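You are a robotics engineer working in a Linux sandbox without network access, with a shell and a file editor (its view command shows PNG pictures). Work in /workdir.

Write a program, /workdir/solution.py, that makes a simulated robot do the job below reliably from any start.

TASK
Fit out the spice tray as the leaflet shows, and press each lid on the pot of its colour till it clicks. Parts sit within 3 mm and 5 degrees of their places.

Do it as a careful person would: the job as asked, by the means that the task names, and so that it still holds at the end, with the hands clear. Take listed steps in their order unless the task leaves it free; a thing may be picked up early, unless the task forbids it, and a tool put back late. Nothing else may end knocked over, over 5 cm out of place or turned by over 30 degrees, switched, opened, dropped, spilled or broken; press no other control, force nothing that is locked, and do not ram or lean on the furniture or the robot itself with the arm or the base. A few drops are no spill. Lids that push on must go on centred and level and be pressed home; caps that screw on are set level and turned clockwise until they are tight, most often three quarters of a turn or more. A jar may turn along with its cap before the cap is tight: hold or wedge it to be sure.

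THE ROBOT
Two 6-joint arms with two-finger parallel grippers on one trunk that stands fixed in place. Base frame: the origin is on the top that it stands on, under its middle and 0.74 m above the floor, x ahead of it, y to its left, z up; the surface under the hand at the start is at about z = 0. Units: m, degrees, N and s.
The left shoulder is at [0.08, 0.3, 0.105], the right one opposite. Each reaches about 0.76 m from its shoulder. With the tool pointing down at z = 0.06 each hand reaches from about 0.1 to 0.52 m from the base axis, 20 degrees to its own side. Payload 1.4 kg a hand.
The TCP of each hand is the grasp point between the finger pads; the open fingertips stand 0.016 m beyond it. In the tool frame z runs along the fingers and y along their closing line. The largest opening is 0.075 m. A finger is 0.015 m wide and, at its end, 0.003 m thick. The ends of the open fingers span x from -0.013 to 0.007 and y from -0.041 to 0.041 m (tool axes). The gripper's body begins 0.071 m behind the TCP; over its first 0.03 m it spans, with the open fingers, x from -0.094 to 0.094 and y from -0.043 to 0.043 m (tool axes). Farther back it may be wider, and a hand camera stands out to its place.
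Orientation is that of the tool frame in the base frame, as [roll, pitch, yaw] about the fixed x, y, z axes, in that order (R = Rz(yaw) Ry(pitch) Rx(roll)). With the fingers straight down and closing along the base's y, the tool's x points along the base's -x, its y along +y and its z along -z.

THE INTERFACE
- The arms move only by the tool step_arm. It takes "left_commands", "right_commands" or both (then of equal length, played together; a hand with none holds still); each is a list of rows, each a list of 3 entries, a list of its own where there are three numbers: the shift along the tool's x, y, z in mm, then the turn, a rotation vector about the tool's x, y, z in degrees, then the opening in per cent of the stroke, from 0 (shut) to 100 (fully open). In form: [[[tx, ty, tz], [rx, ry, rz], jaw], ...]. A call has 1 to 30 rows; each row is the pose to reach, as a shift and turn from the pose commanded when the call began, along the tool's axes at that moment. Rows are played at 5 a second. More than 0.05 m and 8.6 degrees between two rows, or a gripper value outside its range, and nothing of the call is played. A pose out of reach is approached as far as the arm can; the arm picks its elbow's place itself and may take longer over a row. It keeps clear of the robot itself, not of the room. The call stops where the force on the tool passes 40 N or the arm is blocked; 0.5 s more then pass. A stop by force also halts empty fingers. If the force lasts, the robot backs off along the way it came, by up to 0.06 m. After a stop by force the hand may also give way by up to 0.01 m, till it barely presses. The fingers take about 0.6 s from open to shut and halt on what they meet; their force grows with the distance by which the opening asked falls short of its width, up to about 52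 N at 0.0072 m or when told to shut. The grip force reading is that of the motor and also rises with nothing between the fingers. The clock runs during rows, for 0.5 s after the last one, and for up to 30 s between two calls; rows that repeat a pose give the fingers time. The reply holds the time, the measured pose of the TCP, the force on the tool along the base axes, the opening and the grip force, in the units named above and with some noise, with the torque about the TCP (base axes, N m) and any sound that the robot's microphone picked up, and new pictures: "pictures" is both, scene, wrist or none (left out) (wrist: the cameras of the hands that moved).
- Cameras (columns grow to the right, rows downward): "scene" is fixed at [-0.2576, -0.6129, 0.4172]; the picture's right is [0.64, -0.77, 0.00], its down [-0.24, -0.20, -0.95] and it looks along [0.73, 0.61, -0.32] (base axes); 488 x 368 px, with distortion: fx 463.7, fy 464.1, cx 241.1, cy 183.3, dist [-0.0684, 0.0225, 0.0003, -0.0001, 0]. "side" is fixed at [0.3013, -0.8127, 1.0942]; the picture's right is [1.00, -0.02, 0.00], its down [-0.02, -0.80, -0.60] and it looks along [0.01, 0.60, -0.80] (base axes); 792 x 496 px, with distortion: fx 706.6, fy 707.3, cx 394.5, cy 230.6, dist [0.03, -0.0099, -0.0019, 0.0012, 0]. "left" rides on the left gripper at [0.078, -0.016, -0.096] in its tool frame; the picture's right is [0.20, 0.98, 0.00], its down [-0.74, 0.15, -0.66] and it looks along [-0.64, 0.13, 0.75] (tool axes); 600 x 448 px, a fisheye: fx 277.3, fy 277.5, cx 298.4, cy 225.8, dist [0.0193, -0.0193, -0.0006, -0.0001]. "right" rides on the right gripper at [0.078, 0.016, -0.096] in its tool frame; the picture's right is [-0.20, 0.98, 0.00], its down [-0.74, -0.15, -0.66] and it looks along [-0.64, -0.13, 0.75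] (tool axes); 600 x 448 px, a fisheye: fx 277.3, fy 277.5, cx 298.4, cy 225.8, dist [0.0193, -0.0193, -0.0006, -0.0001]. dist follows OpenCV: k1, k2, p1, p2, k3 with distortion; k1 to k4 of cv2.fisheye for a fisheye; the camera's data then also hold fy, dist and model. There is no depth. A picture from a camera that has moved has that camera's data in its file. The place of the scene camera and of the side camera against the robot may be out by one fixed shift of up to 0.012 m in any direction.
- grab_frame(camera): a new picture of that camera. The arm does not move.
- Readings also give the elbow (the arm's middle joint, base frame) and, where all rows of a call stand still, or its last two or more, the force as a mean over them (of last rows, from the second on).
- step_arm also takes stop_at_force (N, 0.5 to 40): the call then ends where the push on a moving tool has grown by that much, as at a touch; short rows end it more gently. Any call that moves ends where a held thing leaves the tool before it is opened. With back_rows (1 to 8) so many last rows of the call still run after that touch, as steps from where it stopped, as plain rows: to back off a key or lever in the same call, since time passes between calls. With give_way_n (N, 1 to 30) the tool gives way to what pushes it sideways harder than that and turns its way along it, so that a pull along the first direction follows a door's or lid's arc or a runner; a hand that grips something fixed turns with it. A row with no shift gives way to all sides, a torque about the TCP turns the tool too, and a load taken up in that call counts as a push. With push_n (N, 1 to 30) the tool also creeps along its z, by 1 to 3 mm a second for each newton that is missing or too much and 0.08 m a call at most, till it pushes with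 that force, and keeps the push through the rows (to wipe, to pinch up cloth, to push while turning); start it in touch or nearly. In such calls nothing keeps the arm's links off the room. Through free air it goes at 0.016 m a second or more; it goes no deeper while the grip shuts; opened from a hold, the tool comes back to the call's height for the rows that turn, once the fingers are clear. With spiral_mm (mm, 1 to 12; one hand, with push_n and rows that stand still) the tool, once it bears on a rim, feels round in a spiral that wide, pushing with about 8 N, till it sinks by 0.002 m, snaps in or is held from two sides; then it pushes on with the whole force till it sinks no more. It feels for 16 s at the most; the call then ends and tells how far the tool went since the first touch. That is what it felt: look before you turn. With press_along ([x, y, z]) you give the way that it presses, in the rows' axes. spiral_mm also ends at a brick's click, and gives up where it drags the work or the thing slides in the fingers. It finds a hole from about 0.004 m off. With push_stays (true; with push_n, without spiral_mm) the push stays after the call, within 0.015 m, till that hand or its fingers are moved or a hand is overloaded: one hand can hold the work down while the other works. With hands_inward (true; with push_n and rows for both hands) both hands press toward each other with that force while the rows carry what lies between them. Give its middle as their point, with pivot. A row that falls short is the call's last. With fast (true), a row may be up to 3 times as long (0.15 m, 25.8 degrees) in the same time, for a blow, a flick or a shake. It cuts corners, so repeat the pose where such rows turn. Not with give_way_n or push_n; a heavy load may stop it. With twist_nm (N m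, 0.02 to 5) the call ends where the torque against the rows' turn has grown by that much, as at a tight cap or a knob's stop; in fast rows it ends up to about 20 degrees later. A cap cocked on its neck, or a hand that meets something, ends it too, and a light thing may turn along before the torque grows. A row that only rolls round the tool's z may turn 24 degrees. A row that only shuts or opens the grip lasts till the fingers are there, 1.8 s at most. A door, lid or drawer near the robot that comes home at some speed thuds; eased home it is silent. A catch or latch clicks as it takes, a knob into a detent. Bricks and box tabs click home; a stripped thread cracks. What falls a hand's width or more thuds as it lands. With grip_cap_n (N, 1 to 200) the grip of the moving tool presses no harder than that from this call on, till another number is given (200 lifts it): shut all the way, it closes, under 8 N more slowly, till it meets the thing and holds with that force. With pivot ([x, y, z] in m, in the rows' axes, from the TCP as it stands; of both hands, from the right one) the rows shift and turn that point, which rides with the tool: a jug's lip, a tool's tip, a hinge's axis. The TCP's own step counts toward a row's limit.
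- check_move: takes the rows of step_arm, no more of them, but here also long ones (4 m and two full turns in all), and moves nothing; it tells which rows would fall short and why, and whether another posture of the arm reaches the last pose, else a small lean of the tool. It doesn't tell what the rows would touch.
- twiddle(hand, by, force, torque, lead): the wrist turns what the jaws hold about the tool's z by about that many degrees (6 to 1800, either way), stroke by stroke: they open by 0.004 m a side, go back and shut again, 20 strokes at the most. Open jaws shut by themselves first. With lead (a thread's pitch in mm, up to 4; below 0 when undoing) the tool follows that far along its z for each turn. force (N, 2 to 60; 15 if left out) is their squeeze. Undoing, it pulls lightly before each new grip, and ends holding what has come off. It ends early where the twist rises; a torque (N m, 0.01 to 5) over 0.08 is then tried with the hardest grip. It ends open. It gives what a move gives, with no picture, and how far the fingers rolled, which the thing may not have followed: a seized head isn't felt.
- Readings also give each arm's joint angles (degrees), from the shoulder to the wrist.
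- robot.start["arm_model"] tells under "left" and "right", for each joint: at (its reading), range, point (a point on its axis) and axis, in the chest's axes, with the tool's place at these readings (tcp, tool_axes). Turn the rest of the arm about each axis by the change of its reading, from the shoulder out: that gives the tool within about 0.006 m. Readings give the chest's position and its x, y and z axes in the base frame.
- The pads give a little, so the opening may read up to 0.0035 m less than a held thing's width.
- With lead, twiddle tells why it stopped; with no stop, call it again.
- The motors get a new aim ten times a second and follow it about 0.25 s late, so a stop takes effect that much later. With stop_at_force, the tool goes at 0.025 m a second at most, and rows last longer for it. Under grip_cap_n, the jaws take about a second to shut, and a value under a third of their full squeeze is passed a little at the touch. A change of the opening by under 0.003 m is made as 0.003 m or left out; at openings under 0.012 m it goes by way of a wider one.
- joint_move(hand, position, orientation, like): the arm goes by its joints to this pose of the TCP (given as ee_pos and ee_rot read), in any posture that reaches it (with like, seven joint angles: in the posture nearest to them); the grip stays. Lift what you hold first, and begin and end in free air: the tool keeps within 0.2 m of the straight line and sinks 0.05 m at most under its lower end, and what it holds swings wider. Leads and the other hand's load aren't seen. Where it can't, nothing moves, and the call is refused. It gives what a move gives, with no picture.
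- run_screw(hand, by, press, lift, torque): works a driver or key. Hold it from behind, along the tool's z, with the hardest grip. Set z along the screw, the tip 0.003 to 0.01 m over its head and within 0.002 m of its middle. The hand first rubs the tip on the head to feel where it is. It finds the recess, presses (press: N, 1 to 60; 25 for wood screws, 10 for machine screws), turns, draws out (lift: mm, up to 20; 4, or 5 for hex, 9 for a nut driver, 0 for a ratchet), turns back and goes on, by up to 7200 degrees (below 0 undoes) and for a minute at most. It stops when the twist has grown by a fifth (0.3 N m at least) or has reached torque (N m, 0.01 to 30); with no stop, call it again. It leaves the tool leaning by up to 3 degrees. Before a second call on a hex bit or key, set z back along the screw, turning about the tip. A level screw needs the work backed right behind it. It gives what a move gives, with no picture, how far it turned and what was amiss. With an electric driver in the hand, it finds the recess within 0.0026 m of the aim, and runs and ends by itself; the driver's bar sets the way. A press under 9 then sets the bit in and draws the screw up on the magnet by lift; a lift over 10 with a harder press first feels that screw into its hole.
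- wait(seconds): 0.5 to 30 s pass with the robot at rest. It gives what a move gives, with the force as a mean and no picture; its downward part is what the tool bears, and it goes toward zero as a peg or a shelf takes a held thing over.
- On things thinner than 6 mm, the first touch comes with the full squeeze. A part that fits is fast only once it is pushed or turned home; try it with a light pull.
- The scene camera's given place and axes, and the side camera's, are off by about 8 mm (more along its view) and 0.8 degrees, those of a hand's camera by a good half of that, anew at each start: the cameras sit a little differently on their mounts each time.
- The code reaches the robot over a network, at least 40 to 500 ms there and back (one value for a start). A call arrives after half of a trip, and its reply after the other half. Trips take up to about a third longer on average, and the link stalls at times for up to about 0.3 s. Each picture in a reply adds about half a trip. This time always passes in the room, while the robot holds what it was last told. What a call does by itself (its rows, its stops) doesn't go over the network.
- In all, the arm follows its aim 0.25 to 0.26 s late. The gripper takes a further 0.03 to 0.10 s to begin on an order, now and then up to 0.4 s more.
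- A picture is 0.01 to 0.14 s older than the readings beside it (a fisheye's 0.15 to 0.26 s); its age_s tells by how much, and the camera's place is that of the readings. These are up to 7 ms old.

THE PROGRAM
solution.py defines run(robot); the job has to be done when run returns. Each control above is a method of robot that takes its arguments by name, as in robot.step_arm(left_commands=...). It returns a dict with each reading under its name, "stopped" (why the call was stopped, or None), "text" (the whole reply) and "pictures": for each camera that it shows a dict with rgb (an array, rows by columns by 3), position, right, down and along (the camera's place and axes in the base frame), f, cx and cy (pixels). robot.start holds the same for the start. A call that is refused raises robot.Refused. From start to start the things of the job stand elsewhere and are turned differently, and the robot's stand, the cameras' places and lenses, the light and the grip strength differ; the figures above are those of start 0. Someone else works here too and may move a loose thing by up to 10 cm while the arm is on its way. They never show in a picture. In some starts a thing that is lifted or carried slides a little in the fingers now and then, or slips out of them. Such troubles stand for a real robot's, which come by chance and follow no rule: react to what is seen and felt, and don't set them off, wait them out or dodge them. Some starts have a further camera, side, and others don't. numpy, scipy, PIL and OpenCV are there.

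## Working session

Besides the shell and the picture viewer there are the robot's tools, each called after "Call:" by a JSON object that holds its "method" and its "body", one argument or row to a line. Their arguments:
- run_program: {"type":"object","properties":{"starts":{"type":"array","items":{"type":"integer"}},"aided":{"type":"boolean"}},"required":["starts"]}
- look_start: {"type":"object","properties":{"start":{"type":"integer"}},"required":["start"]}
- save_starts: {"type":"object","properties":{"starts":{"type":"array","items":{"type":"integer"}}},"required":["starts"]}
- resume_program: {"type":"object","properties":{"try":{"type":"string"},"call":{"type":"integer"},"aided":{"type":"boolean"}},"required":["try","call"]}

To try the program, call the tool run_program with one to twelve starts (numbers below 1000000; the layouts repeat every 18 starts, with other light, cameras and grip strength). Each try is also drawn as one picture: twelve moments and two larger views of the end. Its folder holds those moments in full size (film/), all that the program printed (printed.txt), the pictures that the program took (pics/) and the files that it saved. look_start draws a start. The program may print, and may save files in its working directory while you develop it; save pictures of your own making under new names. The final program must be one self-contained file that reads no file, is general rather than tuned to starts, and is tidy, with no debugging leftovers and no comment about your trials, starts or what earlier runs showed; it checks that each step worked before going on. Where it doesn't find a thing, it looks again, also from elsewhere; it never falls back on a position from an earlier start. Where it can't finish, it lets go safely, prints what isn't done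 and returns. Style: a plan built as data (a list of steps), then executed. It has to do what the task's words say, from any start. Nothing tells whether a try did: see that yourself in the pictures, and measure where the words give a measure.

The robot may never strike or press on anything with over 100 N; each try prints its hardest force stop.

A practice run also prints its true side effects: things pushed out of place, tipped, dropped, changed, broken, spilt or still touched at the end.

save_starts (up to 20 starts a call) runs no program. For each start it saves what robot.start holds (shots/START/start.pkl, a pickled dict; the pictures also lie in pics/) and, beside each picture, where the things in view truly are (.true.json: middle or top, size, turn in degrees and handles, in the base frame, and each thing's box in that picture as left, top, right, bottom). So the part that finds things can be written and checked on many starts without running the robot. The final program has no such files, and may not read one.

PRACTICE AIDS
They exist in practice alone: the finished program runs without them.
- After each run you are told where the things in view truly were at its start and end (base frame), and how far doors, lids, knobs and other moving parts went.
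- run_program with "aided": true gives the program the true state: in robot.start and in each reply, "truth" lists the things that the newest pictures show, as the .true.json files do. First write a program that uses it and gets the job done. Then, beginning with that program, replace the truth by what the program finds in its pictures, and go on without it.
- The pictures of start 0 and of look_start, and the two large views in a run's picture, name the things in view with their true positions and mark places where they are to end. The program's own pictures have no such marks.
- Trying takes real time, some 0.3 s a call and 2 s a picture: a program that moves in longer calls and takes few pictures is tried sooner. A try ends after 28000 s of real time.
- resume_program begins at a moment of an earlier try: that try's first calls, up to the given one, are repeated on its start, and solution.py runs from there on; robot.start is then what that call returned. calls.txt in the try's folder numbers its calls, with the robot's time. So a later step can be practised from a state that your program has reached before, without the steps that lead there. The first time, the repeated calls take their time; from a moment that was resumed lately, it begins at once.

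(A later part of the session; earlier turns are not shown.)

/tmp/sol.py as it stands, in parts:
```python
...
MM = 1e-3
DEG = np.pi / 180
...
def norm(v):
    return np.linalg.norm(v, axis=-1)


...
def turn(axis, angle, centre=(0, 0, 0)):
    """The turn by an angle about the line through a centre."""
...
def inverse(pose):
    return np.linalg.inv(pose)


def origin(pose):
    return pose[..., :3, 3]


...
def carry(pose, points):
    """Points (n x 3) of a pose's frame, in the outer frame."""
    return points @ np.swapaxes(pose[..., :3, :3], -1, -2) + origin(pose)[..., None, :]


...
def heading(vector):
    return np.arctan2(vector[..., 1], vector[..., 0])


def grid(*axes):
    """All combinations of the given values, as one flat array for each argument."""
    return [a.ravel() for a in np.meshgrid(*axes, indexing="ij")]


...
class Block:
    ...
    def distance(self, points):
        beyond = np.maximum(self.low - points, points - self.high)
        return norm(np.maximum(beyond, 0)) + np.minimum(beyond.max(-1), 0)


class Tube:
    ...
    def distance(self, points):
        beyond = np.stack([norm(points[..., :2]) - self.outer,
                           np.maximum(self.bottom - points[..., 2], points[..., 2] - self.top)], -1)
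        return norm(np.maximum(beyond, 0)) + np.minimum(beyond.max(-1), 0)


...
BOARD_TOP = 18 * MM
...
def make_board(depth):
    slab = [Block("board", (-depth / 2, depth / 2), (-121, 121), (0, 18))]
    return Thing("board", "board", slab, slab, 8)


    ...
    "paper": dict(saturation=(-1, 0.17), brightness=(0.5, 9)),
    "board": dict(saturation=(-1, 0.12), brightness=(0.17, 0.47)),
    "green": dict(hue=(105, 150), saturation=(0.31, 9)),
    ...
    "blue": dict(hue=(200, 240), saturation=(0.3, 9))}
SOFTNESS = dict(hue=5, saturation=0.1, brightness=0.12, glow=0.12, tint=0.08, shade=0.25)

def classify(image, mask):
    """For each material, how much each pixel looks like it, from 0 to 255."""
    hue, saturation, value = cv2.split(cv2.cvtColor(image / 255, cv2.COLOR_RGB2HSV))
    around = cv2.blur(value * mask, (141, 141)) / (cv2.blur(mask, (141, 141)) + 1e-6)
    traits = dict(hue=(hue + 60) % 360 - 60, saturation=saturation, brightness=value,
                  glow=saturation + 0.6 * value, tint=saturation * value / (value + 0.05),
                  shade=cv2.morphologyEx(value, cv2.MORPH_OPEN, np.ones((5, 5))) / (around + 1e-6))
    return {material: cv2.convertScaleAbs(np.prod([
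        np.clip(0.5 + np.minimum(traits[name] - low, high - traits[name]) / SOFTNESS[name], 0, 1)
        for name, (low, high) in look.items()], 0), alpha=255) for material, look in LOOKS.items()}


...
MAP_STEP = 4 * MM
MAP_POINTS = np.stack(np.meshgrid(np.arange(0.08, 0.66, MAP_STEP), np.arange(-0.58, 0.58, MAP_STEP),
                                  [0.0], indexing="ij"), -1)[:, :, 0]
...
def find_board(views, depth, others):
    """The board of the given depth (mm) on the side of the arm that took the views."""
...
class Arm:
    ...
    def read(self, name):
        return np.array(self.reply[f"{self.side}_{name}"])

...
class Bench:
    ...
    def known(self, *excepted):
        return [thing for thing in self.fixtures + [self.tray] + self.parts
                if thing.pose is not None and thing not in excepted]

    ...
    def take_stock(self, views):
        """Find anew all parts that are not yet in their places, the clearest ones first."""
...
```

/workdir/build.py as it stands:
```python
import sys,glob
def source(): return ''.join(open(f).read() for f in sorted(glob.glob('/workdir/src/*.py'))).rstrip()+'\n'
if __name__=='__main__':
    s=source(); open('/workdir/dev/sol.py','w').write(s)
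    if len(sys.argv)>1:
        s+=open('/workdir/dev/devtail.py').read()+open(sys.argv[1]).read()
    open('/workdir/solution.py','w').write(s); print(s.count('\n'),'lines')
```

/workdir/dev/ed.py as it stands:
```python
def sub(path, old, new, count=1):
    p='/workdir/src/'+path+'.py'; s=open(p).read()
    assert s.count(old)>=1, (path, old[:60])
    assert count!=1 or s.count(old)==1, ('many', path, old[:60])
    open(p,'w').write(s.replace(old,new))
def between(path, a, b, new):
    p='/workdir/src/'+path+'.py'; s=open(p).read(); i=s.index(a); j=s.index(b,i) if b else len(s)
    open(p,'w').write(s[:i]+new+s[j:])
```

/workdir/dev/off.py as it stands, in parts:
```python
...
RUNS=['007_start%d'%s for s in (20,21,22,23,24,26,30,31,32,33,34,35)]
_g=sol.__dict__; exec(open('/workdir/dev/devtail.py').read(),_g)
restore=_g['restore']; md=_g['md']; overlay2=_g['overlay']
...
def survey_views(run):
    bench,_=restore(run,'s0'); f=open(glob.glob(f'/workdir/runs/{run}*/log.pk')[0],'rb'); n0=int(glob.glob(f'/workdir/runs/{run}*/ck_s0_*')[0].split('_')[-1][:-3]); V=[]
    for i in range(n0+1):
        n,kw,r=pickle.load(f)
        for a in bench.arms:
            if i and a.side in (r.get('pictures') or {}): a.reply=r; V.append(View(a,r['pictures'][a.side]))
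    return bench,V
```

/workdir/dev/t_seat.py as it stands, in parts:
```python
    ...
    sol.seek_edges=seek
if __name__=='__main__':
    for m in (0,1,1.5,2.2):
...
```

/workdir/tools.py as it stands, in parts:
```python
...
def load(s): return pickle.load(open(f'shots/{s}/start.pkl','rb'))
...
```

```bash
cd /workdir && cat > /tmp/t.py <<'EOF'
import sys; sys.path.insert(0,'/workdir/dev')
from off import *
import pickle
D={}
for k in (0,1): D.update(pickle.load(open('/tmp/boards%d.pk'%k,'rb')))
ims=[]
for run in sorted(D):
    line=run[:3]+'_'+run.split('start')[1].ljust(4)+'L%-2d'%(int(run.split('start')[1])%18)
    for (W,S,pose,o),depth in zip(D[run],(200,280)):
        W=W.astype(np.float32); b=make_board(depth); g=b.distance(carry(inverse(pose),(MAP_POINTS+BOARD_TOP/2*Z).reshape(-1,3))).reshape(MAP_POINTS.shape[:2])
        hsv=cv2.cvtColor((S.reshape(-1,S.shape[2],3)/255).astype(np.float32),cv2.COLOR_RGB2HSV).reshape(S.shape)
        m=(W>3)&(g<-8*MM); r=(W>3)&(g>10*MM)&(g<30*MM)
        line+=' | %4.0f %4.0f'%tuple(origin(pose)[:2]/MM)
        if m.any(): line+=' s %.2f v %.2f ring s %.2f %.2f v %.2f'%(*np.median(hsv[m],0)[1:],*np.percentile(hsv[r][:,1],[25,75]),np.median(hsv[r][:,2]))
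    print(line)
EOF
python /tmp/t.py
```

```text
025_36  L0  |  377  206 s 0.06 v 0.42 ring s 0.05 0.17 v 0.31 |  394 -289 s 0.04 v 0.30 ring s 0.06 0.21 v 0.27
025_38  L2  |  355  213 s 0.09 v 0.26 ring s 0.04 0.16 v 0.25 |  362 -284 s 0.05 v 0.29 ring s 0.04 0.21 v 0.25
025_40  L4  |  374  205 s 0.07 v 0.28 ring s 0.05 0.15 v 0.28 |  373 -296 s 0.04 v 0.33 ring s 0.04 0.21 v 0.25
025_41  L5  |  349  324 s 0.05 v 0.37 ring s 0.04 0.16 v 0.33 |  335 -155 s 0.05 v 0.29 ring s 0.07 0.23 v 0.25
026_42  L6  |  376  198 |  363 -297 s 0.03 v 0.35 ring s 0.07 0.21 v 0.27
026_43  L7  |  357  309 s 0.04 v 0.36 ring s 0.04 0.18 v 0.29 |  371 -183 s 0.03 v 0.33 ring s 0.04 0.22 v 0.27
026_44  L8  |  359  204 s 0.05 v 0.23 ring s 0.04 0.20 v 0.18 |  137   -3 s 0.04 v 0.61 ring s 0.04 0.06 v 0.46
026_45  L9  |  369  304 s 0.06 v 0.31 ring s 0.05 0.12 v 0.25 |  372 -184 s 0.05 v 0.29 ring s 0.15 0.22 v 0.24
026_46  L10 |  379  203 s 0.06 v 0.27 ring s 0.04 0.12 v 0.21 |  376 -288 s 0.02 v 0.38 ring s 0.06 0.20 v 0.29
026_47  L11 |  355  213 s 0.06 v 0.33 ring s 0.05 0.14 v 0.27 |  365 -281 s 0.04 v 0.29 ring s 0.09 0.21 v 0.29
029_48  L12 |  314  208 |  312 -282 s 0.03 v 0.32 ring s 0.08 0.22 v 0.25
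029_52  L16 |  360  150 |  366 -344 s 0.04 v 0.31 ring s 0.05 0.22 v 0.25
029_54  L0  |  375  206 s 0.05 v 0.35 ring s 0.04 0.15 v 0.26 |  395 -290 s 0.04 v 0.33 ring s 0.06 0.22 v 0.29
029_55  L1  |  353  263 s 0.04 v 0.31 ring s 0.04 0.09 v 0.25 |  344 -230 s 0.05 v 0.30 ring s 0.03 0.22 v 0.24
030_56  L2  |  349 -246 s 0.09 v 0.33 ring s 0.09 0.22 v 0.26 |  359  258 s 0.04 v 0.32 ring s 0.05 0.21 v 0.27
030_67  L13 |  313 -247 s 0.04 v 0.29 ring s 0.05 0.22 v 0.19 |  313  254 s 0.04 v 0.31 ring s 0.05 0.22 v 0.24
030_69  L15 |  324 -273 s 0.03 v 0.31 ring s 0.09 0.22 v 0.28 |  369  206
030_71  L17 |  396 -200 s 0.06 v 0.33 ring s 0.14 0.21 v 0.25 |  378  297 s 0.05 v 0.31 ring s 0.05 0.21 v 0.23
032_74  L2  |  360 -282 s 0.09 v 0.33 ring s 0.02 0.22 v 0.25 |  352  211 s 0.06 v 0.34 ring s 0.06 0.21 v 0.27
032_76  L4  |  372 -295 s 0.03 v 0.29 ring s 0.06 0.23 v 0.22 |  374  205 s 0.08 v 0.35 ring s 0.03 0.22 v 0.22
032_77  L5  |  335 -155 s 0.05 v 0.42 ring s 0.08 0.22 v 0.31 |  347  324 s 0.05 v 0.32 ring s 0.02 0.21 v 0.27
032_85  L13 |  313 -244 s 0.04 v 0.32 ring s 0.09 0.24 v 0.22 |  314  252 s 0.09 v 0.36 ring s 0.02 0.21 v 0.30
032_87  L15 |  322 -274 s 0.04 v 0.35 ring s 0.03 0.22 v 0.28 |  367  205 s 0.05 v 0.34 ring s 0.05 0.21 v 0.25
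032_89  L17 |  399 -198 s 0.03 v 0.46 ring s 0.16 0.24 v 0.27 |  380  299 s 0.04 v 0.29 ring s 0.08 0.23 v 0.26
033_57  L3  |  380 -186 |  376  310 s 0.04 v 0.32 ring s 0.04 0.21 v 0.29
033_60  L6  |  363 -297 |  375  197 s 0.08 v 0.42 ring s 0.04 0.21 v 0.25
033_61  L7  |  371 -182 s 0.06 v 0.35 ring s 0.15 0.22 v 0.24 |  358  309 s 0.04 v 0.29 ring s 0.05 0.21 v 0.25
033_62  L8  |  335 -259 s 0.06 v 0.34 ring s 0.02 0.20 v 0.28 |  361  203 s 0.05 v 0.34 ring s 0.06 0.23 v 0.25
033_63  L9  |  372 -184 s 0.07 v 0.39 ring s 0.11 0.22 v 0.28 |  370  304
033_64  L10 |  376 -287 s 0.03 v 0.31 ring s 0.08 0.23 v 0.23 |  380  204 s 0.03 v 0.36 ring s 0.11 0.22 v 0.29
033_65  L11 |  364 -281 |  352  213 s 0.05 v 0.34 ring s 0.05 0.21 v 0.27
033_68  L14 |  340 -341 s 0.03 v 0.36 ring s 0.06 0.22 v 0.27 |  379  153
036_100 L10 |  375 -289 s 0.05 v 0.36 ring s 0.03 0.22 v 0.26 |  384  204 s 0.03 v 0.34 ring s 0.07 0.22 v 0.27
036_102 L12 |  312 -283 s 0.03 v 0.33 ring s 0.06 0.23 v 0.23 |  314  208
036_90  L0  |  395 -289 s 0.05 v 0.30 ring s 0.05 0.22 v 0.22 |  375  206 s 0.02 v 0.34 ring s 0.06 0.22 v 0.25
036_93  L3  |  382 -185 s 0.05 v 0.34 ring s 0.19 0.23 v 0.22 |  375  311 s 0.04 v 0.30 ring s 0.05 0.21 v 0.31
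036_97  L7  |  372 -180 s 0.05 v 0.35 ring s 0.09 0.22 v 0.24 |  354  312 s 0.03 v 0.30 ring s 0.06 0.21 v 0.26
036_99  L9  |  370 -185 s 0.06 v 0.34 ring s 0.13 0.22 v 0.25 |  370  303 s 0.04 v 0.29 ring s 0.06 0.22 v 0.24
040_53  L17 |  397 -200 s 0.04 v 0.32 ring s 0.13 0.23 v 0.24 |  381  297 s 0.03 v 0.31 ring s 0.06 0.22 v 0.25
040_58  L4  |  373 -295 s 0.03 v 0.31 ring s 0.03 0.22 v 0.24 |  373  205 s 0.02 v 0.33 ring s 0.08 0.22 v 0.25
040_72  L0  |  395 -289 s 0.09 v 0.31 ring s 0.11 0.21 v 0.26 |  374  206 s 0.08 v 0.38 ring s 0.07 0.21 v 0.27
040_75  L3  |  379 -187 s 0.04 v 0.35 ring s 0.18 0.22 v 0.26 |  376  309 s 0.04 v 0.31 ring s 0.04 0.22 v 0.28
040_78  L6  |  364 -297 |  372  198 s 0.02 v 0.32 ring s 0.08 0.21 v 0.25
041_200 L2  |  364 -282 s 0.04 v 0.28 ring s 0.05 0.22 v 0.21 |  354  212
041_201 L3  |  378 -186 s 0.05 v 0.38 ring s 0.19 0.23 v 0.28 |  375  309 s 0.04 v 0.29 ring s 0.06 0.22 v 0.26
041_202 L4  |  374 -295 s 0.04 v 0.30 ring s 0.05 0.22 v 0.22 |  374  207 s 0.03 v 0.35 ring s 0.07 0.21 v 0.29
041_203 L5  |  336 -156 s 0.04 v 0.39 ring s 0.07 0.22 v 0.29 |  350  324 s 0.04 v 0.31 ring s 0.06 0.23 v 0.23
041_204 L6  |  609 -112 |  653   -2 s 0.19 v 0.20 ring s 0.18 0.22 v 0.24
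041_205 L7  |  372 -181 s 0.06 v 0.36 ring s 0.11 0.24 v 0.27 |  356  309 s 0.04 v 0.32 ring s 0.04 0.22 v 0.27
041_206 L8  |  344 -297 s 0.07 v 0.32 ring s 0.04 0.22 v 0.27 |  360  204 s 0.06 v 0.32 ring s 0.06 0.22 v 0.24
042_103 L13 |  313 -247 s 0.05 v 0.29 ring s 0.04 0.23 v 0.19 |  313  255 s 0.04 v 0.36 ring s 0.04 0.22 v 0.27
042_104 L14 |  339 -342 s 0.06 v 0.35 ring s 0.05 0.22 v 0.26 |  378  153 s 0.04 v 0.40 ring s 0.05 0.22 v 0.29
042_105 L15 |  322 -275 s 0.05 v 0.38 ring s 0.05 0.22 v 0.29 |  371  203 s 0.05 v 0.43 ring s 0.10 0.23 v 0.25
042_106 L16 |  366 -344 s 0.04 v 0.33 ring s 0.06 0.22 v 0.28 |  373  151 s 0.03 v 0.41 ring s 0.07 0.21 v 0.30
042_107 L17 |  398 -199 s 0.03 v 0.31 ring s 0.13 0.24 v 0.22 |  673   -0
042_108 L0  |  396 -288 s 0.06 v 0.35 ring s 0.07 0.22 v 0.29 |  373  207 s 0.05 v 0.30 ring s 0.04 0.21 v 0.21
042_109 L1  |  346 -230 s 0.05 v 0.30 ring s 0.18 0.23 v 0.23 |  346  261 s 0.05 v 0.28 ring s 0.08 0.22 v 0.22
042_110 L2  |  362 -283 s 0.05 v 0.33 ring s 0.04 0.22 v 0.24 |  354  212
```

```bash
cd /workdir && cat > /tmp/t.py <<'EOF'
import sys; sys.path.insert(0,'/workdir/dev')
from off import *
import pickle
D={}
for k in (0,1): D.update(pickle.load(open('/tmp/boards%d.pk'%k,'rb')))
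D={k:v for k,v in D.items() if k>'030_6'}
ref={}
for run,row in D.items():
    for j,r in enumerate(row): ref.setdefault((int(run.split('start')[1])%18,j),[]).append(origin(r[2])[:2])
ref={k:np.median([p for p in v if p[0]<.5],0) for k,v in ref.items()}
span=np.arange(-50,51)*MAP_STEP; patch=np.stack(grid(span,span,[BOARD_TOP/2]),-1)
K={d:[(lambda g:2.0*(g<0)-(g<16*MM))(make_board(d).distance(carry(turn(Z,-y*DEG),patch)).reshape(len(span),-1)) for y in (-6,0,6)] for d in (200,280)}
def like(h,smax,lo,hi): return np.clip(.5+(smax-h[...,1])/.1,0,1)*np.clip(.5+np.minimum(h[...,2]-lo,hi-h[...,2])/.12,0,1)
H={run:[cv2.cvtColor((S.reshape(-1,S.shape[2],3)/255).astype(np.float32),cv2.COLOR_RGB2HSV).reshape(S.shape).astype(np.float16) for W,S,_,_ in row] for run,row in D.items()}
for smax,lo,hi,neutral in [(.12,.17,.47,.6),(.12,.17,.47,.5),(.15,.17,.47,.6),(.15,.17,.47,.5),(.15,.15,.52,.6),(.17,.17,.5,.6),(.15,.15,.52,.5)]:
    E=[];M=[]
    for run,row in D.items():
        for j,((W,S,pose,o),depth) in enumerate(zip(row,(200,280))):
            W=W.astype(np.float32); ev=((W*like(H[run][j].astype(np.float32),smax,lo,hi)).sum(0)+3*neutral)/(W.sum(0)+3)-neutral
            sc=np.max([cv2.filter2D(ev,-1,k,borderType=cv2.BORDER_REPLICATE) for k in K[depth]],0); sc[MAP_POINTS[...,1]*o<0]=-1e9
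            R=ref[int(run.split('start')[1])%18,j]; far=norm(MAP_POINTS[...,:2]-R)>.05
            e=norm(MAP_POINTS[np.unravel_index(sc.argmax(),sc.shape)][:2]-R)/MM
            E.append((round(e),run[4:].replace('start',''),j)); M.append((round(sc[~far].max()-sc[far].max()),run[4:].replace('start',''),j))
    print(smax,lo,hi,neutral,'median',np.median([e[0] for e in E]),sorted(E)[-5:],'\n    margins',np.median([m[0] for m in M]),sorted(M)[:5])
EOF
python /tmp/t.py
```

```text
0.12 0.17 0.47 0.6 median 5.0 [(36, '56', 0), (52, '56', 1), (301, '204', 0), (342, '204', 1), (405, '107', 1)] 
    margins 244.5 [(-443, '204', 1), (-244, '204', 0), (-131, '107', 1), (-11, '56', 1), (15, '97', 0)]
0.12 0.17 0.47 0.5 median 5.0 [(32, '107', 1), (36, '56', 0), (52, '56', 1), (301, '204', 0), (342, '204', 1)] 
    margins 254.5 [(-188, '204', 1), (-40, '204', 0), (-11, '56', 1), (1, '97', 0), (33, '53', 1)]
0.15 0.17 0.47 0.6 median 5.0 [(28, '107', 1), (38, '56', 0), (52, '56', 1), (301, '204', 0), (342, '204', 1)] 
    margins 279.5 [(-207, '204', 1), (-50, '204', 0), (-11, '56', 1), (41, '53', 1), (53, '61', 1)]
0.15 0.17 0.47 0.5 median 5.0 [(18, '62', 0), (19, '206', 0), (20, '71', 1), (38, '56', 0), (52, '56', 1)] 
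    margins 264.5 [(-12, '56', 1), (33, '53', 1), (40, '204', 0), (43, '61', 1), (48, '99', 1)]
0.15 0.15 0.52 0.6 median 5.0 [(44, '97', 1), (48, '61', 1), (52, '56', 1), (301, '204', 0), (342, '204', 1)] 
    margins 261.0 [(-142, '204', 1), (-14, '204', 0), (-12, '56', 1), (4, '61', 1), (7, '97', 1)]
0.17 0.17 0.5 0.6 median 5.5 [(38, '56', 0), (44, '97', 1), (48, '61', 1), (52, '56', 1), (56, '53', 1)] 
    margins 248.5 [(-9, '56', 1), (0, '53', 1), (3, '97', 1), (4, '61', 1), (31, '99', 1)]
0.15 0.15 0.52 0.5 median 6.0 [(36, '71', 1), (38, '56', 0), (44, '97', 1), (48, '61', 1), (52, '56', 1)] 
    margins 245.5 [(-13, '56', 1), (5, '53', 1), (6, '61', 1), (7, '97', 1), (25, '71', 1)]
```

```bash
cd /workdir && cat > /tmp/t2.py <<'EOF'
exec(open('/tmp/t.py').read().split('for smax,lo')[0])
G={run:[((S[...,1].astype(np.float32)-(S[...,0]/2+S[...,2]/2))/(S.max(-1)+1.0)).astype(np.float16) for W,S,_,_ in row] for run,row in D.items()}
rows=[]
for run,row in D.items():
    for j,((W,S,pose,o),depth) in enumerate(zip(row,(200,280))):
        R=ref[int(run.split('start')[1])%18,j]; d=abs(MAP_POINTS[...,:2]-R)-np.array([depth/2,121])*MM; g=d.max(-1)
        m=(W>3)&(g<-12*MM); mat=(W>3)&(g>20*MM)&(MAP_POINTS[...,1]*o>R[1]*o+.14)
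        h=H[run][j].astype(np.float32); gg=G[run][j].astype(np.float32)
        rows.append((np.median(h[m][:,1]),run[4:],j,np.median(S[m],0),np.median(gg[m]),np.median(S[mat],0),np.median(h[mat][:,1]),np.median(gg[mat])))
for r in sorted(rows,key=lambda r:-r[0])[:8]: print('s %.2f'%r[0],r[1],r[2],r[3],'green %.2f'%r[4],'mat',r[5],'s %.2f green %.2f'%r[6:])
print('board green range',np.percentile([r[4] for r in rows],[0,50,100]),'mat s',np.percentile([r[6] for r in rows],[0,10,50,100]),'mat green',np.percentile([r[7] for r in rows],[0,10,50,100]))
EOF
python /tmp/t2.py
```

```text
s 0.15 start204 1 [85. 79. 74.] green 0.01 mat [47. 59. 49.] s 0.20 green 0.18
s 0.15 start204 0 [91. 86. 81.] green 0.01 mat [69. 80. 61.] s 0.23 green 0.18
s 0.11 start107 1 [86. 84. 77.] green 0.04 mat [63. 79. 64.] s 0.20 green 0.20
s 0.10 start76 1 [83. 80. 74.] green 0.02 mat [52. 66. 54.] s 0.21 green 0.19
s 0.10 start85 1 [92. 90. 83.] green 0.03 mat [69. 86. 70.] s 0.20 green 0.19
s 0.09 start72 0 [78. 77. 72.] green 0.02 mat [66. 80. 63.] s 0.21 green 0.19
s 0.09 start74 0 [85. 83. 78.] green 0.02 mat [56. 69. 56.] s 0.20 green 0.18
s 0.09 start56 0 [76. 74. 70.] green 0.01 mat [58. 67. 54.] s 0.21 green 0.18
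board green range [-0.    0.02  0.04] mat s [0.2  0.2  0.22 0.23] mat green [0.17 0.18 0.18 0.2 ]
```

```bash
cd /workdir && cat > /tmp/t3.py <<'EOF'
exec(open('/tmp/t2.py').read().split('rows=[]')[0])
for gmax,soft,smax,lo,hi,neutral in [(.11,.08,.25,.17,.47,.6),(.11,.08,.25,.17,.47,.5),(.09,.08,.22,.17,.47,.6),(.09,.08,.22,.19,.45,.5),(.09,.08,.22,.2,.47,.6)]:
    E=[];M=[]
    for run,row in D.items():
        if run.endswith('56'): continue
        for j,((W,S,pose,o),depth) in enumerate(zip(row,(200,280))):
            W=W.astype(np.float32); l=like(H[run][j].astype(np.float32),smax,lo,hi)*np.clip(.5+(gmax-G[run][j].astype(np.float32))/soft,0,1)
            ev=((W*l).sum(0)+3*neutral)/(W.sum(0)+3)-neutral
            sc=np.max([cv2.filter2D(ev,-1,k,borderType=cv2.BORDER_REPLICATE) for k in K[depth]],0); sc[MAP_POINTS[...,1]*o<0]=-1e9
            R=ref[int(run.split('start')[1])%18,j]; far=norm(MAP_POINTS[...,:2]-R)>.05
            e=norm(MAP_POINTS[np.unravel_index(sc.argmax(),sc.shape)][:2]-R)/MM
            E.append((round(e),run[4:].replace('start',''),j)); M.append((round(sc[~far].max()-sc[far].max()),run[4:].replace('start',''),j))
    print(gmax,smax,lo,hi,neutral,'median',np.median([e[0] for e in E]),sorted(E)[-5:],'\n    margins',np.median([m[0] for m in M]),sorted(M)[:5])
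EOF
python /tmp/t3.py
```

```text
0.11 0.25 0.17 0.47 0.6 median 5.0 [(10, '63', 1), (10, '64', 1), (10, '74', 1), (19, '206', 0), (19, '62', 0)] 
    margins 323.0 [(87, '53', 1), (110, '99', 1), (112, '89', 1), (117, '61', 1), (124, '77', 0)]
0.11 0.25 0.17 0.47 0.5 median 4.5 [(10, '64', 1), (10, '74', 1), (10, '78', 1), (19, '206', 0), (19, '62', 0)] 
    margins 318.5 [(79, '53', 1), (100, '99', 1), (109, '89', 1), (111, '61', 1), (118, '71', 1)]
0.09 0.22 0.17 0.47 0.6 median 5.0 [(10, '64', 1), (10, '74', 1), (10, '78', 1), (19, '206', 0), (19, '62', 0)] 
    margins 322.5 [(78, '53', 1), (102, '99', 1), (104, '89', 1), (111, '61', 1), (122, '71', 1)]
0.09 0.22 0.19 0.45 0.5 median 4.0 [(10, '58', 1), (10, '64', 1), (19, '206', 0), (19, '62', 0), (19, '77', 0)] 
    margins 312.5 [(70, '77', 0), (94, '53', 1), (103, '204', 0), (105, '99', 1), (110, '89', 1)]
0.09 0.22 0.2 0.47 0.6 median 5.0 [(10, '64', 1), (10, '74', 1), (10, '78', 1), (19, '206', 0), (19, '62', 0)] 
    margins 307.5 [(66, '53', 1), (88, '61', 1), (88, '89', 1), (98, '99', 1), (108, '97', 1)]
```

```bash
cd /workdir && cat > /tmp/e.py <<'EOF'
import sys; sys.path.insert(0,'/workdir/dev')
from ed import *
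sub('c_vision','''    "board": dict(saturation=(-1, 0.12), brightness=(0.17, 0.47)),''','''    "board": dict(saturation=(-1, 0.25), greenness=(-1, 0.11), brightness=(0.17, 0.47)),''')
sub('c_vision','''SOFTNESS = dict(hue=5, saturation=0.1, brightness=0.12, glow=0.12, tint=0.08, shade=0.25)''','''SOFTNESS = dict(hue=5, saturation=0.1, brightness=0.12, glow=0.12, tint=0.08, shade=0.25,
                greenness=0.08)''')
sub('c_vision','''                  shade=cv2.morphologyEx''','''                  greenness=image @ np.float32([-0.5, 1, -0.5]) / (255 * value + 1),
                  shade=cv2.morphologyEx''')
EOF
python /tmp/e.py; cat > /tmp/t.py <<'EOF'
import sys; sys.path.insert(0,'/workdir/dev')
from off import *
for run in sys.argv[1:]:
    bench,V=survey_views(run); V=V[:14]
    tours=[[v for v in V if v.arm is a] for a in bench.arms[::-1]]
    old=[origin(b.pose)[:2]/MM for b in bench.fixtures if b.kind=='board']
    bench.fixtures=[f for f in bench.fixtures if f.kind!='board']
    for p in bench.parts: p.pose=None
    bench.fixtures+=[find_board(views,depth,bench.known()) for views,depth in zip(tours,(200,280))]
    print(run,np.round(old),[(origin(b.pose)/MM).round().tolist()+[round(heading(b.pose[:3,0])/DEG)] for b in bench.fixtures if b.kind=='board'],[f.kind for f in bench.fixtures][5:])
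    bench.take_stock(V)
    print('   ',' '.join('%s %.2f'%(p.name.replace('divider','d')[:9],p.merit) for p in bench.parts))
EOF
(python /tmp/t.py 041_start204 042_start109 042_start110 > /tmp/o1 & python /tmp/t.py 042_start107 041_start206 033_start62 > /tmp/o2; wait); cat /tmp/o1 /tmp/o2 | tr -d '\n' | sed 's/04[12]_\|033_/\n&/g'
```

```text
041_start204 [[ 609. -112.] [ 653.   -2.]] [[362.0, -297.0, 0.0, -2], [376.0, 197.0, -1.0, -2]] ['leaflet', 'box', 'board', 'board']    long d 0.61 short d 0.71 short d 0.55 green pot 0.55 yellow po 0.60 red pot 0.74 black pot 0.72 orange po 0.64 blue pot 0.80 green lid 0.55 yellow li 0.69 red lid 0.65 black lid 0.46 orange li 0.68 blue lid 0.56
042_start109 [[ 346. -230.] [ 346.  261.]] [[347.0, -232.0, -2.0, -2], [345.0, 262.0, 0.0, 0]] ['leaflet', 'box', 'board', 'board']    long d 0.36 short d 0.52 short d 0.50 green pot 0.51 yellow po 0.58 red pot 0.56 black pot 0.70 orange po 0.54 blue pot 0.73 green lid 0.27 yellow li 0.68 red lid 0.79 black lid 0.24 orange li 0.74 blue lid 0.47
042_start110 [[ 362. -283.] [ 354.  212.]] [[362.0, -283.0, 0.0, 1], [354.0, 212.0, -2.0, 1]] ['leaflet', 'box', 'board', 'board']    long d 0.65 short d 0.71 short d 0.43 green pot 0.62 yellow po 0.86 red pot 0.77 black pot 0.60 orange po 0.60 blue pot 0.75 green lid 0.59 yellow li 0.66 red lid 0.62 black lid 0.59 orange li 0.71 blue lid 0.56
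042_start107 [[ 398. -199.] [ 673.   -0.]] [[397.0, -199.0, -1.0, 3], [379.0, 297.0, 0.0, -1]] ['leaflet', 'box', 'board', 'board']    long d 0.55 short d 0.55 short d 0.58 green pot 0.50 yellow po 0.53 red pot 0.65 black pot 0.65 orange po 0.53 blue pot 0.66 green lid 0.42 yellow li 0.56 red lid 0.65 black lid 0.52 orange li 0.73 blue lid 0.55
041_start206 [[ 344. -297.] [ 360.  204.]] [[344.0, -297.0, -1.0, -12], [360.0, 204.0, 0.0, -1]] ['leaflet', 'box', 'board', 'board']    long d 0.56 short d 0.69 short d 0.49 green pot 0.70 yellow po 0.68 red pot 0.68 black pot 0.62 orange po 0.56 blue pot 0.75 green lid 0.55 yellow li 0.68 red lid 0.76 black lid 0.27 orange li 0.72 blue lid 0.63
033_start62 [[ 335. -259.] [ 361.  203.]] [[344.0, -298.0, -1.0, -13], [361.0, 203.0, -0.0, -1]] ['leaflet', 'box', 'board', 'board']    long d 0.61 short d 0.77 short d 0.49 green pot 0.63 yellow po 0.66 red pot 0.73 black pot 0.57 orange po 0.56 blue pot 0.68 green lid 0.60 yellow li 0.64 red lid 0.77 black lid 0.40 orange li 0.73 blue lid 0.76
```

```bash
cd /workdir && for s in 103 104 105 106 107 108 109 110; do echo "== $s: $(grep -c ' detour' runs/042_start$s/dev.txt) detours, $(grep -c ' veto' runs/042_start$s/dev.txt) vetoes, $(grep -c HEIGHTS runs/042_start$s/dev.txt) heights, $(grep -c 'press 26' runs/042_start$s/dev.txt) second presses, $(grep -c 'press 21.*True' runs/042_start$s/dev.txt) snaps"; grep " find " runs/042_start$s/dev.txt | awk '{v=$NF; gsub(/[\[\]]/,"",v); if (v+0<0.5) print}' | cut -c1-100 | head -8; done; grep -B8 -A8 "SETBACK" runs/042_start103/dev.txt | cut -c1-140
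```

```text
== 103: 4 detours, 0 vetoes, 3 heights, 0 second presses, 6 snaps
[175 t439] find yellow pot [161.   5.  24.] tilt 1 [0.42]
== 104: 4 detours, 11 vetoes, 3 heights, 0 second presses, 6 snaps
[229 t514] find black pot [ 171. -264.   20.] tilt 88 [0.39]
[240 t541] find black pot [ 161. -204.   16.] tilt 89 [0.47]
== 105: 2 detours, 1 vetoes, 3 heights, 0 second presses, 6 snaps
[172 t382] find yellow pot [ 483. -118.   19.] tilt 2 [0.26]
== 106: 0 detours, 0 vetoes, 3 heights, 0 second presses, 6 snaps
[69 t0] SETBACK the long divider does not find its grooves
[117 t0] SETBACK the long divider does not find its grooves
[164 t0] SETBACK the long divider does not find its grooves
== 107: 4 detours, 1 vetoes, 3 heights, 0 second presses, 6 snaps
[22 t110] find long divider [461. 324.  34.] tilt 1 [0.21]
[25 t123] find long divider [458. 297.  33.] tilt 1 [0.39]
[38 t194] find long divider [460. 296.  31.] tilt 1 [0.45]
[55 t270] find long divider [459. 296.  32.] tilt 1 [0.47]
[212 t633] find yellow pot [236.   0.  24.] tilt 1 [0.49]
[295 t812] find orange pot [235.   2.  22.] tilt 1 [0.43]
[358 t946] find green lid [352. 300.  26.] tilt 6 [0.3]
[433 t1085] find red lid [333. 183.  29.] tilt 1 [0.43]
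== 108: 0 detours, 0 vetoes, 3 heights, 0 second presses, 6 snaps
== 109: 1 detours, 0 vetoes, 3 heights, 0 second presses, 6 snaps
[115 t0] SETBACK the short divider does not find its grooves
[162 t0] SETBACK the short divider does not find its grooves
[209 t0] SETBACK the short divider does not find its grooves
[409 t896] find green lid [204. 135.  21.] tilt 47 [0.42]
== 110: 1 detours, 0 vetoes, 3 heights, 0 second presses, 6 snaps
[142 t375] measure [-0.41  0.44 30.75  0.38  0.02  0.23] F [ 1.2 -0.5 -0.7]
[148 t382] tray tray l moved [-0.4 -0.3 -0.5  0.1  0.  -0.1] z 0.5 tilt 0.1 [0.86]
[148 t382] placed green pot l moved [-1.  -0.1  0.  -0.  -0.   0. ] z 8.6 tilt 0.2 [0.72]
[148 t382] MISS green pot [ 0.03 -1.05  0.  ] [-0.6  1.   0.1]
[148 t382] checkpoint s7
[148 t382] plan yellow pot None
[151 t0] detour yellow pot ('right', np.float64(27.9), 0.044, 0.06)
[152 t390] confirm yellow pot r moved [ 2.  -7.   0.9  0.1  0.   2.7] z 23.1 tilt 89.9 [0.11 0.  ]
[152 t390] SETBACK the yellow pot is not where it was
[159 t404] find yellow pot [ 307. -462.   26.] tilt 90 [0.66]
[159 t404] plan yellow pot None
[161 t0] detour yellow pot ('right', np.float64(12.9), 0.044, 0.06)
[162 t411] confirm yellow pot r moved [-3.8 -1.2 -1.9 -0.3  0.2  0.2] z 23.8 tilt 89.4 [0.72 0.63]
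[163 t412] confirm yellow pot r moved [ 0.9  0.9 -0.7  0.  -0.   0.1] z 23.1 tilt 89.4 [0.73 0.62]
[165 t415] grasp miss [0.25 0.01 0.87 0.04 0.14 0.03] width 0.0428 52.3
[166 t416] load yellow pot r moved [ 0.1 -0.  -2.3  0.  -2.3 -0. ] z 56.3 tilt 87.6 [0.88]
[166 t416] aside 1.1496415124427897 [160.   0.   0.] 8.537736462515939e-07
```

```bash
cd /workdir && cat > build.py <<'EOF'
import sys,glob,ast,re
def source(): return ''.join(open(f).read() for f in sorted(glob.glob('/workdir/src/*.py'))).rstrip()+'\n'
def stripped():
    s='\n\n\n'.join(open(f).read().strip('\n') for f in sorted(glob.glob('/workdir/src/*.py')))+'\n'
    drop=set()
    for n in ast.walk(ast.parse(s)):
        if (isinstance(n,ast.Expr) and isinstance(n.value,ast.Call) and getattr(n.value.func,'id','') in ('LOG','note','MARK')) or (isinstance(n,ast.FunctionDef) and n.name=='note'):
            drop|=set(range(n.lineno,n.end_lineno+1))
    s=''.join(l for i,l in enumerate(s.splitlines(True),1) if i not in drop)
    return re.sub(r'\n{4,}','\n\n\n',s)
if __name__=='__main__':
    s=source(); open('/workdir/dev/sol.py','w').write(s)
    s=s+open('/workdir/dev/devtail.py').read()+open(sys.argv[1]).read() if len(sys.argv)>1 else stripped()
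    compile(s,'solution.py','exec')
    open('/workdir/solution.py','w').write(s); print(s.count('\n'),'lines')
EOF
cat > dev/lint.py <<'EOF'
import sys,ast,builtins; sys.path.insert(0,'/workdir'); import build
s=build.stripped(); t=ast.parse(s)
loads={n.id for n in ast.walk(t) if isinstance(n,ast.Name) and isinstance(n.ctx,ast.Load)}|{n.attr for n in ast.walk(t) if isinstance(n,ast.Attribute) and isinstance(n.ctx,ast.Load)}
top=set()
for n in t.body:
    if isinstance(n,(ast.FunctionDef,ast.ClassDef)): top.add(n.name)
    elif isinstance(n,(ast.Import,ast.ImportFrom)): top|={a.asname or a.name for a in n.names}
    else: top|={m.id for m in ast.walk(n) if isinstance(m,ast.Name) and isinstance(m.ctx,ast.Store)}
print('unused top:',top-loads-{'run'})
print('unused methods/attrs:',{f.name for c in t.body if isinstance(c,ast.ClassDef) for f in c.body if isinstance(f,ast.FunctionDef)}-loads-{'__init__'},{n.attr for n in ast.walk(t) if isinstance(n,ast.Attribute) and isinstance(n.ctx,ast.Store)}-loads)
for f in [f for n in t.body for f in ([n] if isinstance(n,ast.FunctionDef) else n.body if isinstance(n,ast.ClassDef) else []) if isinstance(f,ast.FunctionDef)]:
    st={n.id for n in ast.walk(f) if isinstance(n,ast.Name) and isinstance(n.ctx,ast.Store)}|{n.arg for n in ast.walk(f) if isinstance(n,ast.arg)}|{n.name for n in ast.walk(f) if isinstance(n,(ast.FunctionDef,ast.ExceptHandler)) and n is not f}
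    ld={n.id for n in ast.walk(f) if isinstance(n,ast.Name) and isinstance(n.ctx,ast.Load)}
    if st-ld-{'_','self',None}: print('unused in',f.name,st-ld-{'_','self',None})
    if ld-st-top-set(dir(builtins)): print('UNDEFINED in',f.name,ld-st-top-set(dir(builtins)))
    if st&top-{'ways'}: print('shadows in',f.name,st&top)
W=int(sys.argv[1]) if len(sys.argv)>1 else 110
for i,l in enumerate(s.splitlines(),1):
    if len(l)>W or l!=l.rstrip(): print(i,len(l),l.strip()[:70])
print(s.count('\n'),'lines')
EOF
python dev/lint.py 108
```

```text
unused top: set()
unused methods/attrs: set() set()
shadows in turn {'centre'}
shadows in __init__ {'side'}
unused in edges {'eye'}
shadows in unexplained {'centre'}
shadows in best_rests {'x'}
shadows in merit_of {'centre'}
shadows in polish {'centre'}
shadows in find_leaflet {'x', 'side'}
shadows in find_box {'x'}
shadows in hand_points {'x', 'side'}
shadows in __init__ {'side'}
shadows in reach_cost {'cost'}
shadows in room_cost {'cost'}
shadows in best_poses {'cost'}
shadows in best_puts {'cost'}
shadows in doubt_cost {'cost'}
shadows in best_grasp {'cost'}
shadows in best_handover {'x'}
shadows in route_to {'lift'}
shadows in __init__ {'side'}
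unused in find_tray {'merit'}
shadows in find_tray {'centre'}
shadows in confirm_load {'x'}
shadows in between_pads {'grip'}
shadows in set_aside {'cost'}
shadows in shove {'cost'}
shadows in bring {'cost'}
shadows in make_plan {'x'}
498 110 return values.reshape(pixels.shape[:-1] + image.shape[2:]) / np.float3
806 111 trial, _ = fit([views[attempt % len(views)]], thing, centre @ from_ste
808 109 pose, merit = max((pose, merit), (trial, merit_of(views, masks, thing,
827 109 best = max(best, (pose, merit_of(close, clear, thing, pose, others), c
865 109 masks = [unexplained(view, others) * (1 - np.max([view.likeness[m] for
873 112 score = cv2.filter2D(evidence, -1, 2.0 * (gaps < 0) - (gaps < 16 * MM)
938 112 rows = np.r_[0, np.cumsum(np.maximum(norm(steps[:, :3]) / ROW_SHIFT, n
1042 113 self.fell_short = "out of reach" in self.reply["text"] and distance_be
1089 110 self.go(self.loaded(self.target, (self.bearing - 1) * Z, origin(self.p
1318 110 poses = shift(np.c_[x, y, 0 * x + 0.14]) @ turn(Z, yaw * DEG) @ turn(Y
1332 111 tips, ways = thing.centre - (thing.radius + 12 * MM) * spokes[freest] 
1595 109 if pose is None or not any(self.confirm_tray(view, nearest_spin(self.t
1605 113 pose, support = refit([view], part, scattered(part.pose, 4 * MM), (5, 
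1751 114 if not bench.confirm_load(bench.travel(arm, shift(HOVER * Z) @ goal @ 
1777 109 if grasp.cost == np.inf or not bench.confirm_load(bench.travel(giver, 
1781 116 taker.follow(route_to(taker, tool @ shift(-2 * HOVER * Z), grasp.openi
2004 111 worker = poke(bench, part, inverse(bench.tray.pose) @ pose @ shift(sha
2041 112 """Let the pot bear on the floor, held by its lid, and shift it till i
2055 114 """Press the held lid home and tell whether it is fast: it was heard t
2186 lines
```

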